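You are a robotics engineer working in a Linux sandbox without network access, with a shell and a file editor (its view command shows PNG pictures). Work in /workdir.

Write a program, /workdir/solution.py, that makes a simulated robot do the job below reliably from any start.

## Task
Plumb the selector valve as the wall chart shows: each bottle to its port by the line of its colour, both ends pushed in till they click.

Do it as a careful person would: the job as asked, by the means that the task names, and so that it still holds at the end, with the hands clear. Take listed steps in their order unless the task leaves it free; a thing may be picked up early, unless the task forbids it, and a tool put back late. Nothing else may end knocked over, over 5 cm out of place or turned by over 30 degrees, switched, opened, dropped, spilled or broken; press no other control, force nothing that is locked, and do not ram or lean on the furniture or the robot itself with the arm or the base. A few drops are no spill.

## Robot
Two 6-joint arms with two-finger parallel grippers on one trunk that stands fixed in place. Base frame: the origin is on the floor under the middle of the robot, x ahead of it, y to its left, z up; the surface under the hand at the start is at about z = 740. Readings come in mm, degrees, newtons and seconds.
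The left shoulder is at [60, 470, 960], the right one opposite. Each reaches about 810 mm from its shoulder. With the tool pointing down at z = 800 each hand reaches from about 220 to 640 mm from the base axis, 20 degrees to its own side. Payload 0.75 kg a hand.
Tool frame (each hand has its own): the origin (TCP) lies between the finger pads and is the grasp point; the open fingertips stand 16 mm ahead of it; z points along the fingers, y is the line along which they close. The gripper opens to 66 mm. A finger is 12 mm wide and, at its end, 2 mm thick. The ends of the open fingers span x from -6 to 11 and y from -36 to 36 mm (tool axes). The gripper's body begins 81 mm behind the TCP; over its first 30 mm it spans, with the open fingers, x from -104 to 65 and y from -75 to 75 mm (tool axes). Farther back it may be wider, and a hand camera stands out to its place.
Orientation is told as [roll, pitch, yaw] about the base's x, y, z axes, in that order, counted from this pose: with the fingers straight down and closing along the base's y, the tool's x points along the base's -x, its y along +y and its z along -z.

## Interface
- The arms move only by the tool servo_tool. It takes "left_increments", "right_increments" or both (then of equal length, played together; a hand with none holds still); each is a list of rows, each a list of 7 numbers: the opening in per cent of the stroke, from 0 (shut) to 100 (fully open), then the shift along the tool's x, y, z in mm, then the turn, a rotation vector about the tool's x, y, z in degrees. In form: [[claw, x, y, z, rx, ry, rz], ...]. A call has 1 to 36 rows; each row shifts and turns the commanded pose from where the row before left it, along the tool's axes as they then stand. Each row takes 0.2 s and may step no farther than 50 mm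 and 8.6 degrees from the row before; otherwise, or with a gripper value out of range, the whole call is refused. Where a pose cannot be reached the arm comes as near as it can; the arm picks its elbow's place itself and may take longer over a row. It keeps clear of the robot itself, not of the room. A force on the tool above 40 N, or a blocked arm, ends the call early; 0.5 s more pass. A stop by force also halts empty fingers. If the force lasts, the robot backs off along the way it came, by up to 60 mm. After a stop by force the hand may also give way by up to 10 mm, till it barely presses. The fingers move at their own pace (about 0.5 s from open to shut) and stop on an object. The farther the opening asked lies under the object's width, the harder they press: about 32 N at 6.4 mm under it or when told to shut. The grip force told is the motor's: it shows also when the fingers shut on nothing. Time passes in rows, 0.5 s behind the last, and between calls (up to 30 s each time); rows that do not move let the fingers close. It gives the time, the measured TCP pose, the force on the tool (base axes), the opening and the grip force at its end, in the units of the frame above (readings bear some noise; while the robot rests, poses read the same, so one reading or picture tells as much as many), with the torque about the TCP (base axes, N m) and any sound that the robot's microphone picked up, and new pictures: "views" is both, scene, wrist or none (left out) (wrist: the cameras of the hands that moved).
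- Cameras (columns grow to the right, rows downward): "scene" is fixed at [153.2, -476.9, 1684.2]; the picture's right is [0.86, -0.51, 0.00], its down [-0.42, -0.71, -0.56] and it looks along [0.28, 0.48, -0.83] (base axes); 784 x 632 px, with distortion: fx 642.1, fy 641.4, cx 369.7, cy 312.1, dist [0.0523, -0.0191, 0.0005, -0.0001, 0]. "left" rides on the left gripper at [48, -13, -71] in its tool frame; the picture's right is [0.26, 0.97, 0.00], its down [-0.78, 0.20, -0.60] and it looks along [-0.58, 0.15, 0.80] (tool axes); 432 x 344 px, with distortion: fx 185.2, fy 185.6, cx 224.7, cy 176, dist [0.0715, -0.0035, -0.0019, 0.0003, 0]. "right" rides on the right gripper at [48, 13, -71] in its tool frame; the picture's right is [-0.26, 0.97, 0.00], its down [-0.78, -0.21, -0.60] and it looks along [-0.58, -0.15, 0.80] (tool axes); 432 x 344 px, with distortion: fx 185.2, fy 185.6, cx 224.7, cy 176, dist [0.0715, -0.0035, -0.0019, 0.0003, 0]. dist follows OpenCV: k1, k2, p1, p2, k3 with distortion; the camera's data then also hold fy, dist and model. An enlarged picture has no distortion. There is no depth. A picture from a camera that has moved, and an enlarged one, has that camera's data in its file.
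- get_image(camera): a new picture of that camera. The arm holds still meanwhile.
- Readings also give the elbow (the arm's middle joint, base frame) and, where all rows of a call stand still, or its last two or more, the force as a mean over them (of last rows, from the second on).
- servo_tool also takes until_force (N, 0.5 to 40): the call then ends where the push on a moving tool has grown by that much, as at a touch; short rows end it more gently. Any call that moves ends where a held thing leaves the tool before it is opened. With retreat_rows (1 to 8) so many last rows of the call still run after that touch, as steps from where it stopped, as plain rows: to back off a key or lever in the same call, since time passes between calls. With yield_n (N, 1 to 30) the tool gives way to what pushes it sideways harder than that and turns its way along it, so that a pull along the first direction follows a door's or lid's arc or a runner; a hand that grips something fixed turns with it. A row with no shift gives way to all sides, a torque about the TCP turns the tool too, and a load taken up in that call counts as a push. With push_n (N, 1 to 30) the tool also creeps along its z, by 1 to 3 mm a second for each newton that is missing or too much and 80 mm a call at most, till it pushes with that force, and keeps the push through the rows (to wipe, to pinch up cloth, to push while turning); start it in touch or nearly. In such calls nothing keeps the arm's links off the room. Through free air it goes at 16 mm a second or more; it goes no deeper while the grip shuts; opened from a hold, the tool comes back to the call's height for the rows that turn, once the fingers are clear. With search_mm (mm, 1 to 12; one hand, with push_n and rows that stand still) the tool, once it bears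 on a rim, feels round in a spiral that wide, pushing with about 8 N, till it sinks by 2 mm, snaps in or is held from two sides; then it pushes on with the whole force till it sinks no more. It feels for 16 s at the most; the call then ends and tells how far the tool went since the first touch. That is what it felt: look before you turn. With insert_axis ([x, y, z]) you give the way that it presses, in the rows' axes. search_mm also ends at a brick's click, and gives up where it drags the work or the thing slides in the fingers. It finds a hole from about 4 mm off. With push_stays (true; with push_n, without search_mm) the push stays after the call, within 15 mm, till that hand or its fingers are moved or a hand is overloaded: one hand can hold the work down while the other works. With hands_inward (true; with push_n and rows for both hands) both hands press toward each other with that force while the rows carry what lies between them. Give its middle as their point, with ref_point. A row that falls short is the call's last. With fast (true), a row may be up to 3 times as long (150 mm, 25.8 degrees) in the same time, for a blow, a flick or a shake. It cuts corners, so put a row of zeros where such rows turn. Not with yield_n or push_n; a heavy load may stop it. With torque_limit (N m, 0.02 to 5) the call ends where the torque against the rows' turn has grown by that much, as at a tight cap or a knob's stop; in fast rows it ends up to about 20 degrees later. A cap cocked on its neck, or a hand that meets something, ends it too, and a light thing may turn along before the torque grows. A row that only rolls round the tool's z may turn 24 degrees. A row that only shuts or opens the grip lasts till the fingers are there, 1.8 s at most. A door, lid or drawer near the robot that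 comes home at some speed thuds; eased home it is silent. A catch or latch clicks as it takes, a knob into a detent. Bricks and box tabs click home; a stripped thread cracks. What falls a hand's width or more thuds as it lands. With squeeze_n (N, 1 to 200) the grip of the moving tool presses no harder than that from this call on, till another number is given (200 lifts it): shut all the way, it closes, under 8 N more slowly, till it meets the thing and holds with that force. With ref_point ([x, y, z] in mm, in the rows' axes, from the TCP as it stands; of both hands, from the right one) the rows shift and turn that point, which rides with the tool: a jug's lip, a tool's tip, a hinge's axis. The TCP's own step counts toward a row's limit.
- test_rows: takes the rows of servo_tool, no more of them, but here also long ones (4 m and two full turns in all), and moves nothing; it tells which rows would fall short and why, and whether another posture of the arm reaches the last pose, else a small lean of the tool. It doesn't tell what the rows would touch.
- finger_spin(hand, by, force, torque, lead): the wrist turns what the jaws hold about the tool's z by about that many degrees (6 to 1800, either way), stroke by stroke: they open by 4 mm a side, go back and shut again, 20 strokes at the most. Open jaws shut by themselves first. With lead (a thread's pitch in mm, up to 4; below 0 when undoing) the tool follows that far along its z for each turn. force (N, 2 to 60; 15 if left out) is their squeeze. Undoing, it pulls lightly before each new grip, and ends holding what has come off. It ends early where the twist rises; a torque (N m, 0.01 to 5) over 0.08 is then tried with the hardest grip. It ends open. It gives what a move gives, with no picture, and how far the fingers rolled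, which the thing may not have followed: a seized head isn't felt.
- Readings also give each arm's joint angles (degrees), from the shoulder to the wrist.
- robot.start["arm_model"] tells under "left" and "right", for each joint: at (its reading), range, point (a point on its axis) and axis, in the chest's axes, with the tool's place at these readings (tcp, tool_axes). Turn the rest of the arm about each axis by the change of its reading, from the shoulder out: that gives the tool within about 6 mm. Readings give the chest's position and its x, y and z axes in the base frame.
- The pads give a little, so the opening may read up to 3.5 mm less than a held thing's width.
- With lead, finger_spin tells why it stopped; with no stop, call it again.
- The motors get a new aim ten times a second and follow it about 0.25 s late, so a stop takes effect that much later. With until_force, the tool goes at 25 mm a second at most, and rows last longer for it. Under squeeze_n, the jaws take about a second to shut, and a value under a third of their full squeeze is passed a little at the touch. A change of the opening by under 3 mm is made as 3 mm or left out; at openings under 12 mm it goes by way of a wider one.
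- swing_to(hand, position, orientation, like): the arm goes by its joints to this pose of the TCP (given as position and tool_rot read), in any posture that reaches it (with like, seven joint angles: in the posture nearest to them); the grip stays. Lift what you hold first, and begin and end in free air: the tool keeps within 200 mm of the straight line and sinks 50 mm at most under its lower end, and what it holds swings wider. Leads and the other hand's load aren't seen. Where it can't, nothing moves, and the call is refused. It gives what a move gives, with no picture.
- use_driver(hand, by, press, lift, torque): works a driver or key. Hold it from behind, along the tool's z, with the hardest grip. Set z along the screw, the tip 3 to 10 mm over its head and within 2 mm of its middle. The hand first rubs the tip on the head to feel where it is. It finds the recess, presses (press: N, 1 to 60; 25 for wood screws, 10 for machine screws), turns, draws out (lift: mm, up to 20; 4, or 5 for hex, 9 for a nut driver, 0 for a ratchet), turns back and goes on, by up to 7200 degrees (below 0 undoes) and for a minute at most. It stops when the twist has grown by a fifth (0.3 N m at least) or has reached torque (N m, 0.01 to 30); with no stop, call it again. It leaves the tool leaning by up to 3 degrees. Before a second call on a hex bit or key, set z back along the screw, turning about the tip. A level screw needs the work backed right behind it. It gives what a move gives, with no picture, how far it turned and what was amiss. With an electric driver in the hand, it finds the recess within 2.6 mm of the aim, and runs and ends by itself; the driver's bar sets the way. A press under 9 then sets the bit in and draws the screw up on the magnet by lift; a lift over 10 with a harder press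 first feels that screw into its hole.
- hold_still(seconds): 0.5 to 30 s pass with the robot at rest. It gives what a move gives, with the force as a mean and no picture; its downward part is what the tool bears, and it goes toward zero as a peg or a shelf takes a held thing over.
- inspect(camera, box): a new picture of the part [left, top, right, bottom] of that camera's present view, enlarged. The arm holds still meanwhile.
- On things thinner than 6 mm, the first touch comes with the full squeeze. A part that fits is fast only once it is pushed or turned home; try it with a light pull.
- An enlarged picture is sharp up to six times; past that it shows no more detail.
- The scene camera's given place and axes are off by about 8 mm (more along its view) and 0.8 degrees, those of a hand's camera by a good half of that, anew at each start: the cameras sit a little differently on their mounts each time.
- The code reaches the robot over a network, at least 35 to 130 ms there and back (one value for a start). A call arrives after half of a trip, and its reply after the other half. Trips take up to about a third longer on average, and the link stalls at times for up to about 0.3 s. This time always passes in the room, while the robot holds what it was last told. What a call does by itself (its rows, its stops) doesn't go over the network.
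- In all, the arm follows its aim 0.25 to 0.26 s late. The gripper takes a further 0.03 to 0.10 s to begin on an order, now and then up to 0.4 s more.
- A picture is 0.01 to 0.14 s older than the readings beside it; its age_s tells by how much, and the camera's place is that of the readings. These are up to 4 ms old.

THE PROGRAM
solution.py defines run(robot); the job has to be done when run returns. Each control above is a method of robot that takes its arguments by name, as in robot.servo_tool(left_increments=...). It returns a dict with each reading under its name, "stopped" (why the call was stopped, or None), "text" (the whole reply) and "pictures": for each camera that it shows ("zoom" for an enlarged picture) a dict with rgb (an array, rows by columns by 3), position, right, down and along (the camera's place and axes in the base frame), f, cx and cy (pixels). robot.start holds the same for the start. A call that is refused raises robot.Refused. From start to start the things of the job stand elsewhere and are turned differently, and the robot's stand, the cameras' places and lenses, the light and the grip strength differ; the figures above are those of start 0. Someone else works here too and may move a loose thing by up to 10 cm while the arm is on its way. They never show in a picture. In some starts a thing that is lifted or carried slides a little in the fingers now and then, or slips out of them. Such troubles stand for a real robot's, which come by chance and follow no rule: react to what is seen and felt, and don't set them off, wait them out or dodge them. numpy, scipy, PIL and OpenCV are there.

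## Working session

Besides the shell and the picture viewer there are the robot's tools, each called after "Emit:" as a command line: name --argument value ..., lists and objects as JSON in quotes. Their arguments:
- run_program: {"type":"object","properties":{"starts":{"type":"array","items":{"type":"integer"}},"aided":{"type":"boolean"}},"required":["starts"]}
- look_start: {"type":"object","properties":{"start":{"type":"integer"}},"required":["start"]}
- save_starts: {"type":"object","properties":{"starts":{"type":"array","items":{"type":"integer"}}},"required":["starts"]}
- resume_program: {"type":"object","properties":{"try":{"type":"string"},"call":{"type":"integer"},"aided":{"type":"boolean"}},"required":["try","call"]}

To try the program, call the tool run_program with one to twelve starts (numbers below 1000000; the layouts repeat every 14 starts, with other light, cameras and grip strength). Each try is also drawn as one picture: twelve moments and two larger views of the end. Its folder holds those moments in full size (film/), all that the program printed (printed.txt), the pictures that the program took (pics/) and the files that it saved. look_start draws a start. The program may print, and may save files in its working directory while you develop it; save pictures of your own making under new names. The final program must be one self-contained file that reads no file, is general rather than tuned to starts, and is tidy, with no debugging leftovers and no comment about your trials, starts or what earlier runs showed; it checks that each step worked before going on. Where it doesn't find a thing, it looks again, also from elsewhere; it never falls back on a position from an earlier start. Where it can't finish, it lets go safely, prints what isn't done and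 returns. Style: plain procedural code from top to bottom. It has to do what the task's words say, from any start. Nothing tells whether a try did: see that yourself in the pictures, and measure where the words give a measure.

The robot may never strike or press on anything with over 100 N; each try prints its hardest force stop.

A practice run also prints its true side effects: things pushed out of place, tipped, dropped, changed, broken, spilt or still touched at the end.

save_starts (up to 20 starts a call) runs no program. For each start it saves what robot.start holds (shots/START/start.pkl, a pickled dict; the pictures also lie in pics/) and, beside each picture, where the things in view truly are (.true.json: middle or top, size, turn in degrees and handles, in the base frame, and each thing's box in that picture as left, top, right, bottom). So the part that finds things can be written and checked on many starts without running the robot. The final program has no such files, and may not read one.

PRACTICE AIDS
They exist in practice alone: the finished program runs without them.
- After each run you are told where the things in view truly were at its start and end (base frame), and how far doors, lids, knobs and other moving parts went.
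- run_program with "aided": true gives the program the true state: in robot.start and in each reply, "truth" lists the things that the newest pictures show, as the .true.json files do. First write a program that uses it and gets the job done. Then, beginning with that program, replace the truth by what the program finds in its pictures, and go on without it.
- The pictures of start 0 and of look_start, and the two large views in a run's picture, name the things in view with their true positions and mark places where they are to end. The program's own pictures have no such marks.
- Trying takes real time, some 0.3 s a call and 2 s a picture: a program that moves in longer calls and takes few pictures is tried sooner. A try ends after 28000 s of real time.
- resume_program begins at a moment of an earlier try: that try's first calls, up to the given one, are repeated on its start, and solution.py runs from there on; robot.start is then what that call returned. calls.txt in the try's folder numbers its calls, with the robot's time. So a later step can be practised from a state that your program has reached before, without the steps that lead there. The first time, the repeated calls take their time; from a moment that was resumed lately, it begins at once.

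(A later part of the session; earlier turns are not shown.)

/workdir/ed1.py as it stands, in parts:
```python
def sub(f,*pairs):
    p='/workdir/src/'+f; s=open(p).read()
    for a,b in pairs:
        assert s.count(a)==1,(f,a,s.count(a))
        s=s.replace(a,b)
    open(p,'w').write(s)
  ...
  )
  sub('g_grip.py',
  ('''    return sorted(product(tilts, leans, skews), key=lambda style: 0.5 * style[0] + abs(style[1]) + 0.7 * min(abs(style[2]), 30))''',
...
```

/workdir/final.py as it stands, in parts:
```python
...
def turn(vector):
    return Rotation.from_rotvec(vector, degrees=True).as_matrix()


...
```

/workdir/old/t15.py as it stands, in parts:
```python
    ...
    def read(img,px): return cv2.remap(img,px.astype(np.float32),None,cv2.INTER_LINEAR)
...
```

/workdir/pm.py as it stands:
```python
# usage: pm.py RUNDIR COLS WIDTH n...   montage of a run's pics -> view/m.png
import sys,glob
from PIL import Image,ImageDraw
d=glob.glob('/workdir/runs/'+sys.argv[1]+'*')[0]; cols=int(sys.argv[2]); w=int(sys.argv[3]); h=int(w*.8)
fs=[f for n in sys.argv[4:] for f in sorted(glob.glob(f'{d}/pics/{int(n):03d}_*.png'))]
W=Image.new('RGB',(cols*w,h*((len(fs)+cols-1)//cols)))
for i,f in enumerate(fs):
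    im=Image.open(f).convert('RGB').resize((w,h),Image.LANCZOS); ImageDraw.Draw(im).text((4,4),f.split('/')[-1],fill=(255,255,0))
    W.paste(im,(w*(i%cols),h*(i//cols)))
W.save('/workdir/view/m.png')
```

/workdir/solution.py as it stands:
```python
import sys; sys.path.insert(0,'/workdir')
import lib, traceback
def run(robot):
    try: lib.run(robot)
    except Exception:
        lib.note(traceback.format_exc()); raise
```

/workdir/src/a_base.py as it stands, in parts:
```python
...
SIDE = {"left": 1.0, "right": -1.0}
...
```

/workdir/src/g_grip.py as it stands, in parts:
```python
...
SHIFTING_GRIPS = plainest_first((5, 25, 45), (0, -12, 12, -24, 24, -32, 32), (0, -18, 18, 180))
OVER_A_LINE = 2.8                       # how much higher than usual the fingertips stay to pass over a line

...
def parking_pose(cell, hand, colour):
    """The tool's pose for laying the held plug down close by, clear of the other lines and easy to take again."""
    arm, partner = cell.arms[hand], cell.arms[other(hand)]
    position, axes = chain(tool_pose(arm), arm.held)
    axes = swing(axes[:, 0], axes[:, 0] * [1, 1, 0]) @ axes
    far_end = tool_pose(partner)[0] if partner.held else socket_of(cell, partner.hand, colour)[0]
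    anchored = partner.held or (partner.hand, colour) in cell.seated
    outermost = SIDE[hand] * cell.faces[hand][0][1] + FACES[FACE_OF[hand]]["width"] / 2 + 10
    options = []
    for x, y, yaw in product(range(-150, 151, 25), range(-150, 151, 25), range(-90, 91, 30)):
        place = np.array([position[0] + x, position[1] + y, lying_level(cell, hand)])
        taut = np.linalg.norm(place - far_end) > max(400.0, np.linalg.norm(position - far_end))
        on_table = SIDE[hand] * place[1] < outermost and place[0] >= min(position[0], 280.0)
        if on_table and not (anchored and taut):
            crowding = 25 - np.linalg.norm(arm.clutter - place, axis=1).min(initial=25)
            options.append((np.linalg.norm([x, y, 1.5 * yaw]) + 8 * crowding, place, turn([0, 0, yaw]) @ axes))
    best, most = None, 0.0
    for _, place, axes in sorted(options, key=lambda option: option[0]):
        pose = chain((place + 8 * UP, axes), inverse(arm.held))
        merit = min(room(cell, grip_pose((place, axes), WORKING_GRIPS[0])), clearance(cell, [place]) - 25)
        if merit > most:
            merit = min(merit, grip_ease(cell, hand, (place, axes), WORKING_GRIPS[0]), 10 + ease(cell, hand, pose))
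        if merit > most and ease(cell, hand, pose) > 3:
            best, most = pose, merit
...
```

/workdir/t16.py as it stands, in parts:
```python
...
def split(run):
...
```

View /workdir/view/m.png

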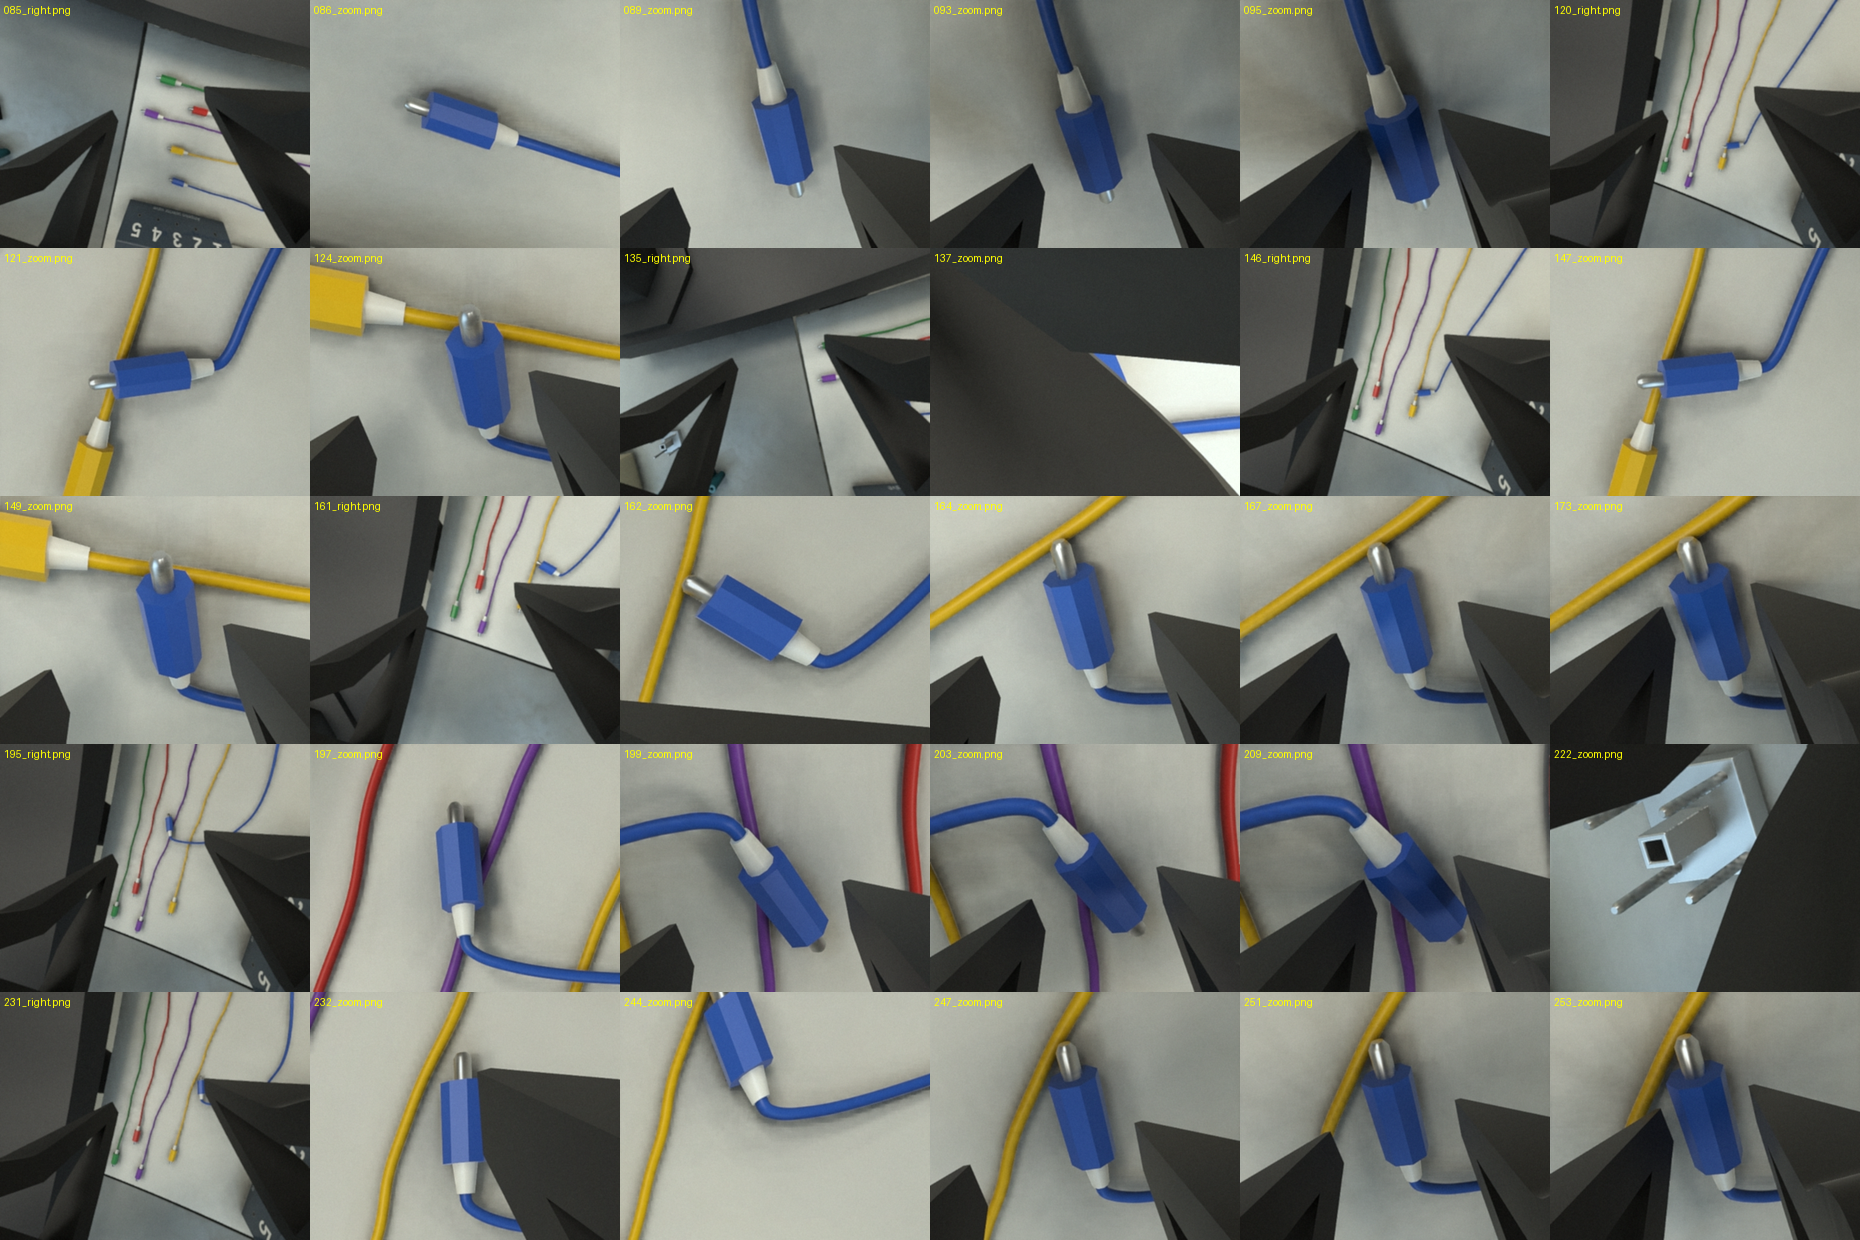

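```bash
cd /workdir && cat > t24.py <<'E'
import re,glob,numpy as np
for run in sorted(glob.glob('runs/05[0238]*')+glob.glob('runs/049*')+glob.glob('runs/060*')):
    try: L=open(run+'/out.txt').read().splitlines()
    except: continue
    for i,l in enumerate(L):
        m=re.search(r'park \[([^\]]*)\] (-?\d+)',l)
        if not m: continue
        b=[re.search(r'seen (\w+) (\w+) \[([^\]]*)\] (-?\d+) ([\d.]+)',x) for x in L[:i]]; b=[x for x in b if x and float(x.group(5))>1.5][-1]
        a=[re.search(r'seen (\w+) (\w+) \[([^\]]*)\] (-?\d+) ([\d.]+)',x) for x in L[i:]]; a=[x for x in a if x and float(x.group(5))>1.5 and x.group(1,2)==b.group(1,2)]
        if not a: continue
        a=a[0]; f=lambda s:np.array(s.split(),float)[:2]
        off=f(a.group(3))-f(m.group(1)); dy=(int(a.group(4))-int(m.group(2))+180)%360-180
        if b.group(1)=='right' and 'runs/053' not in run: print(run[9:],b.group(2),'from',f(b.group(3)).round(),b.group(4),'by',(f(m.group(1))-f(b.group(3))).round(),'to',m.group(2),'off',off.round(),dy,'BEHIND'*any('BEHIND' in x for x in L[i:i+2]))
E
python t24.py
```

```text
start1001 green from [ 245. -196.] -88 by [74. 40.] to -60 off [ -6. -14.] 0 
start1002 blue from [447. -97.] -92 by [0. 5.] to -2 off [ 0. 10.] -31 
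start1004 green from [ 239. -324.] -92 by [75.  9.] to -91 off [ 4. -2.] 3 
start1009 green from [ 238. -243.] -91 by [76. 12.] to -61 off [ 2. -6.] -5 
start1010 green from [ 211. -124.] -100 by [125.  11.] to -40 off [  2. -10.] -19 
start1011 green from [ 210. -185.] -99 by [122.  11.] to -68 off [ 1. -3.] 7 
start1012 green from [ 229. -255.] -91 by [73. 12.] to -91 off [ 4. -1.] 3 
start204 blue from [446. -95.] -92 by [5. 2.] to -2 off [-8. 14.] -32 BEHIND
start26 blue from [419. -92.] -93 by [ 54. 272.] to 13 off [ -39. -339.] -68 
start2007 blue from [ 432. -206.] -91 by [-74.  33.] to -61 off [ -0. -12.] -14 
start3001 blue from [ 432. -205.] -90 by [-76.  31.] to -61 off [ -7. -10.] -20 
start3004 blue from [448. -96.] -92 by [1. 4.] to -1 off [-1.  9.] -36 BEHIND
start3015 blue from [ 431. -206.] -90 by [-75.  29.] to -62 off [ -5. -13.] -19 
start3029 blue from [ 432. -206.] -90 by [-76.  30.] to -61 off [ -2. -11.] -17 
start3043 blue from [ 433. -203.] -90 by [-77.  31.] to -61 off [  0. -13.] -16 
start3057 blue from [ 433. -206.] -90 by [-76.  30.] to -61 off [  3. -13.] -19 
start2012 green from [ 239. -326.] -91 by [77. 10.] to -90 off [ 6. -3.] 6 
start219 purple from [ 328. -267.] -85 by [24. 39.] to -85 off [  7. -18.] 34 
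start219 purple from [ 359. -246.] -51 by [-33.  13.] to -51 off [  1. -15.] -1 
start219 purple from [ 327. -248.] -52 by [-6. 40.] to -52 off [  3. -16.] 12 
start219 green from [ 245. -269.] -88 by [73. 12.] to -56 off [ 0. -8.] -10 
start219 green from [ 318. -265.] -66 by [-5. 40.] to -66 off [  2. -12.] 5 
start219 green from [ 315. -236.] -61 by [18. 13.] to -61 off [  4. -10.] 6 
start253 green from [ 238. -241.] -93 by [75.  9.] to -62 off [ 2. -3.] -5 
start275 green from [ 245. -271.] -88 by [73. 11.] to -57 off [-3. -9.] -12 
start4009 blue from [ 432. -206.] -91 by [-76.  30.] to -61 off [-5. -9.] -17 
start4009 purple from [ 390. -207.] -89 by [-2.  6.] to -90 off [ 1. -4.] 9 
start5003 blue from [ 431. -207.] -91 by [-50.  57.] to -62 off [-20. -47.] -36 
start5006 blue from [447. -98.] -92 by [2. 4.] to -2 off [-4. 11.] -32 BEHIND
start5006 green from [ 246. -185.] -88 by [75. 36.] to -59 off [ -4. -11.] 0 
start5006 green from [ 317. -161.] -59 by [19. 36.] to -60 off [ -2. -14.] 14 
```

```bash
cd /workdir && python - <<'E'
from ed1 import sub
sub('g_grip.py',
("""OVER_A_LINE = 2.8 ""","""TAIL = 45.0                             # how far behind a plug's middle its stiff line still follows its direction
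OVER_A_LINE = 2.8 """),
("""    outermost = SIDE[hand]""","""    longest = max(360.0, np.linalg.norm(position - TAIL * axes[:, 0] - far_end))
    outermost = SIDE[hand]"""),
("""        taut = np.linalg.norm(place - far_end) > max(400.0, np.linalg.norm(position - far_end))
""","""        turned = turn([0, 0, yaw]) @ axes
        taut = np.linalg.norm(place - TAIL * turned[:, 0] - far_end) > longest
"""),
("""8 * crowding, place, turn([0, 0, yaw]) @ axes))""","""8 * crowding, place, turned))"""))
E
grep -n -E "seen right (purple|green)|hemmed|style|park" runs/058_start219/out.txt | sed -n 18,75p | cut -c1-100 | grep -v "0.0, 0.0, 0.0, 0.0"; ls runs/059_start5003/pics/*.png | xargs -n1 basename | sed 's/.png//' | sed -n 30,70p | tr '\n' ' '
```

```text
157:261    park [ 326.12 -233.12  758.84] -51 29
158:269    seen right purple [ 327.25 -247.71  750.39] -52 1.68 750.8 pitch 1
159:269    style (30, 0, 0) 30.4
161:272    hemmed [0.0, 0.0, 0.0, 5.0]
166:282    park [ 321.53 -207.34  758.84] -52 25
167:290    seen right purple [ 324.7  -223.18  749.95] -40 1.69 750.8 pitch 1
168:290    style (30, 0, 0) 19.1
220:359    style (30, 10, 0) 18.5
229:370    style (30, 0, 0) 16.4
231:373    hemmed [0.0, 0.0, 0.1, 0.0]
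280:436    style (30, 10, 10) -7.8
281:436    style (5, 32, 0) 18.5
288:447    park [335.42 199.15 760.74] 66 28
290:455    style (30, 0, 0) 29.1
298:472    seen right green [ 245.04 -268.97  748.08] -88 1.73 750.8 pitch 1
299:472    style (30, -10, -10) 3.4
300:472    style (5, -12, 0) 10.2
302:475    hemmed [0.0, 0.0, 2.4, 0.0]
307:481    park [ 317.9  -256.52  758.84] -56 22
308:489    seen right green [ 318.01 -264.57  750.79] -66 1.74 750.8 pitch 0
309:489    style (30, 0, 0) 27.0
311:492    hemmed [0.0, 0.0, 7.2, 0.0]
316:498    park [ 313.14 -224.63  758.84] -66 23
317:506    seen right green [ 315.48 -236.37  749.56] -61 1.75 750.8 pitch 1
318:506    style (30, 0, 0) 22.5
320:509    hemmed [0.0, 0.0, 6.7, 0.0]
325:515    park [ 333.9  -223.46  758.84] -61 32
326:523    seen right green [ 338.21 -233.18  750.67] -55 1.74 750.8 pitch 1
327:523    style (30, 0, 0) 34.3
065_zoom 067_zoom 071_right 074_right 075_zoom 078_zoom 079_zoom 083_zoom 087_zoom 098_right 099_zoom 102_right 104_right 105_zoom 108_zoom 109_zoom 114_zoom 120_zoom 129_right 130_zoom 132_zoom 133_zoom 135_zoom 141_zoom 144_zoom 145_zoom 148_zoom 149_zoom 152_zoom 153_zoom 169_zoom 170_zoom 175_zoom 176_zoom 179_zoom 180_zoom 195_zoom 196_zoom 200_left 201_zoom 203_zoom 
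```

```bash
cd /workdir && python pm.py 059_start5003 6 300 74 75 78 87 98 99 104 105 108 114 120 130
```

```text
(no output)
```

View /workdir/view/m.png

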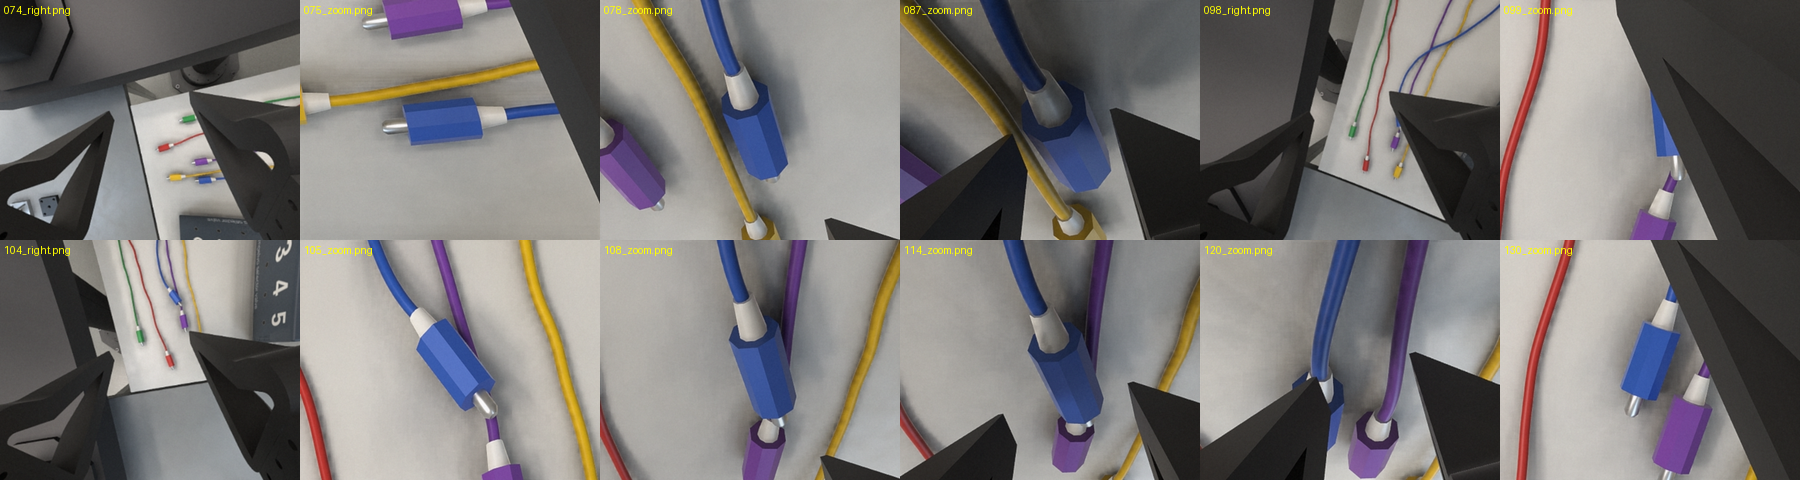

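```bash
cd /workdir && ls runs/059_start5010/pics/*.png | xargs -n1 basename | sed 's/.png//' | tail -62 | tr '\n' ' '; grep -h "standing left" runs/060_start5010/out.txt
```

```text
410_zoom 411_zoom 426_zoom 427_zoom 431_left 432_zoom 434_zoom 435_zoom 438_zoom 440_zoom 443_right 444_zoom 446_zoom 447_zoom 449_zoom 453_zoom 456_zoom 457_zoom 459_zoom 460_zoom 464_zoom 465_zoom 480_zoom 481_zoom 483_zoom 484_zoom 486_zoom 487_zoom 490_zoom 491_left 495_zoom 496_zoom 499_zoom 500_zoom 516_zoom 517_zoom 521_zoom 522_left 523_zoom 525_zoom 527_zoom 530_zoom 534_zoom 535_zoom 537_zoom 538_zoom 541_zoom 542_zoom 560_zoom 561_zoom 565_zoom 566_zoom 567_zoom 568_zoom 569_zoom 570_zoom 575_zoom 576_zoom 577_zoom 578_zoom 579_zoom 580_zoom 109    standing left blue [-0.42  1.2  -0.54] 1.74
193    standing left yellow [ 0.14  1.27 -1.74] 1.75
283    standing left purple [-0.8   1.33 -0.34] 1.67
358    standing left red [ 0.15  1.15 -1.29] 1.72
437    standing left green [-0.15  1.44 -0.98] 1.71
467    standing left blue [-0.38  1.41  0.21] 1.73
468    standing left green [-0.32  1.35 -0.77] 1.72
469    standing left purple [-0.89  1.4   0.34] 1.66
470    standing left red [-0.12  1.28 -0.85] 1.71
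471    standing left yellow [-0.16  1.39 -0.87] 1.75
```

```bash
cd /workdir && python pm.py 059_start5010 5 360 460 465 480 481 483 484 486 487 490 495 496 517 523 541 561
```

```text
(no output)
```

View /workdir/view/m.png

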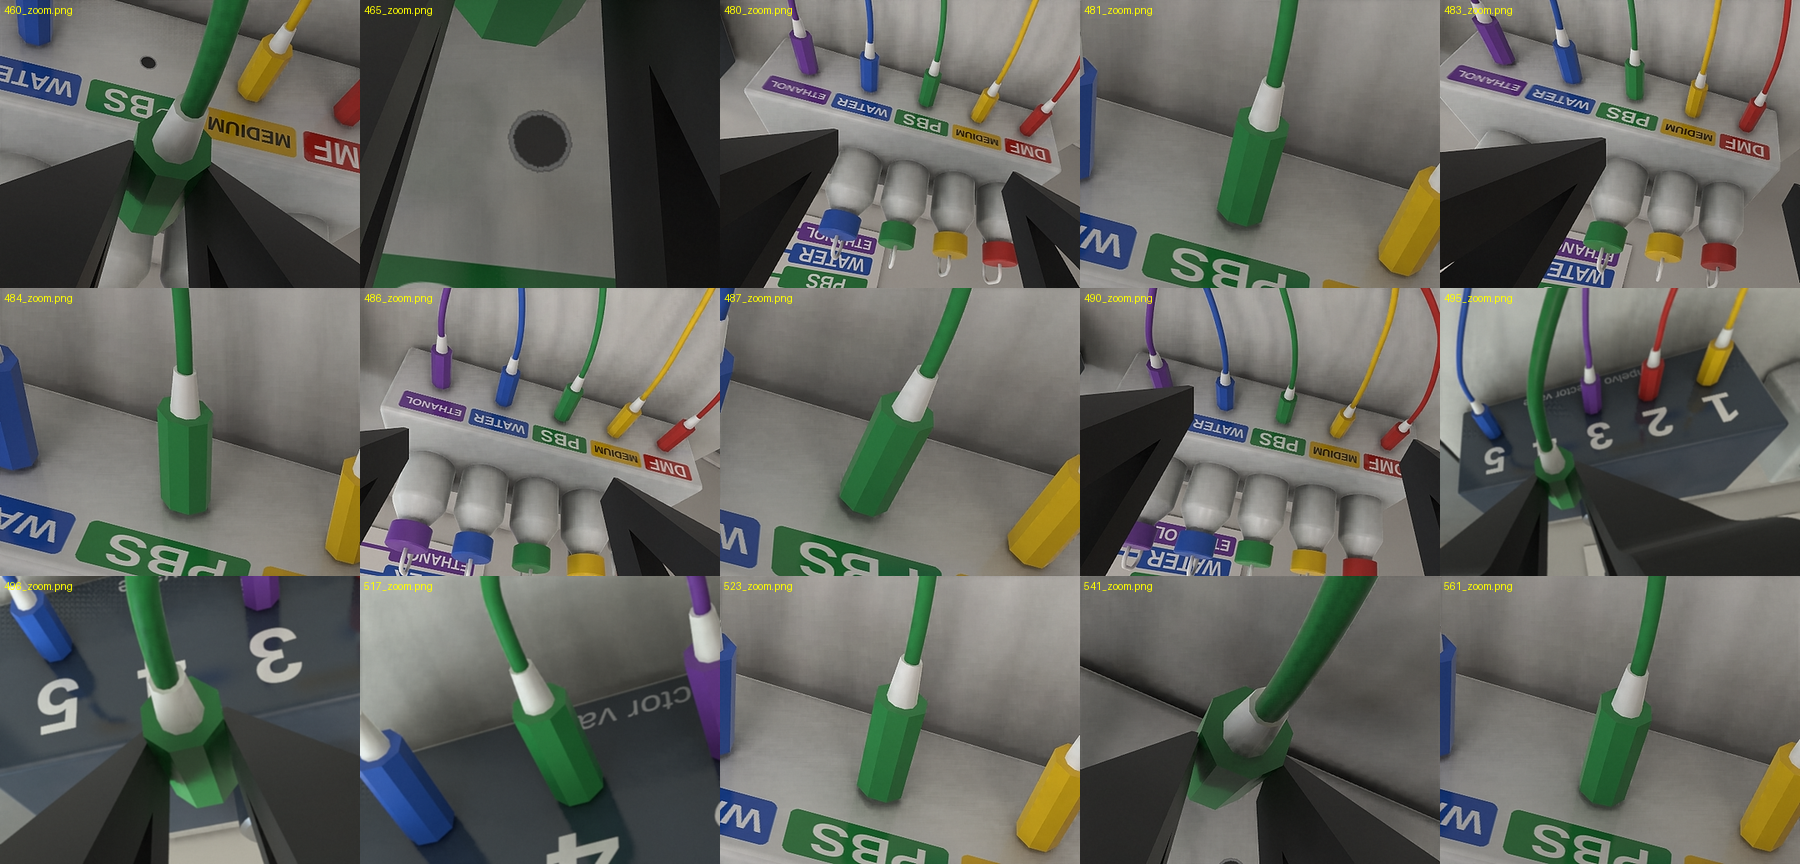

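```bash
cd /workdir && python build.py && cp final.py solution.py && wc -l solution.py && diff old/final10.py final.py; python -c "import ast;ast.parse(open('solution.py').read())"
```

```text
unused globals {'run'}
undefined in call {'arguments'}
undefined in worked {'arguments'}
1600 lines; longest 124 ; over 130: 0 ; over 120: 10
1600 solution.py
1197a1198
> TAIL = 45.0                             # how far behind a plug's middle its stiff line still follows its direction
1293a1295
>     longest = max(360.0, np.linalg.norm(position - TAIL * axes[:, 0] - far_end))
1298c1300,1301
<         taut = np.linalg.norm(place - far_end) > max(400.0, np.linalg.norm(position - far_end))
---
>         turned = turn([0, 0, yaw]) @ axes
>         taut = np.linalg.norm(place - TAIL * turned[:, 0] - far_end) > longest
1302c1305
<             options.append((np.linalg.norm([x, y, 1.5 * yaw]) + 8 * crowding, place, turn([0, 0, yaw]) @ axes))
---
>             options.append((np.linalg.norm([x, y, 1.5 * yaw]) + 8 * crowding, place, turned))
```

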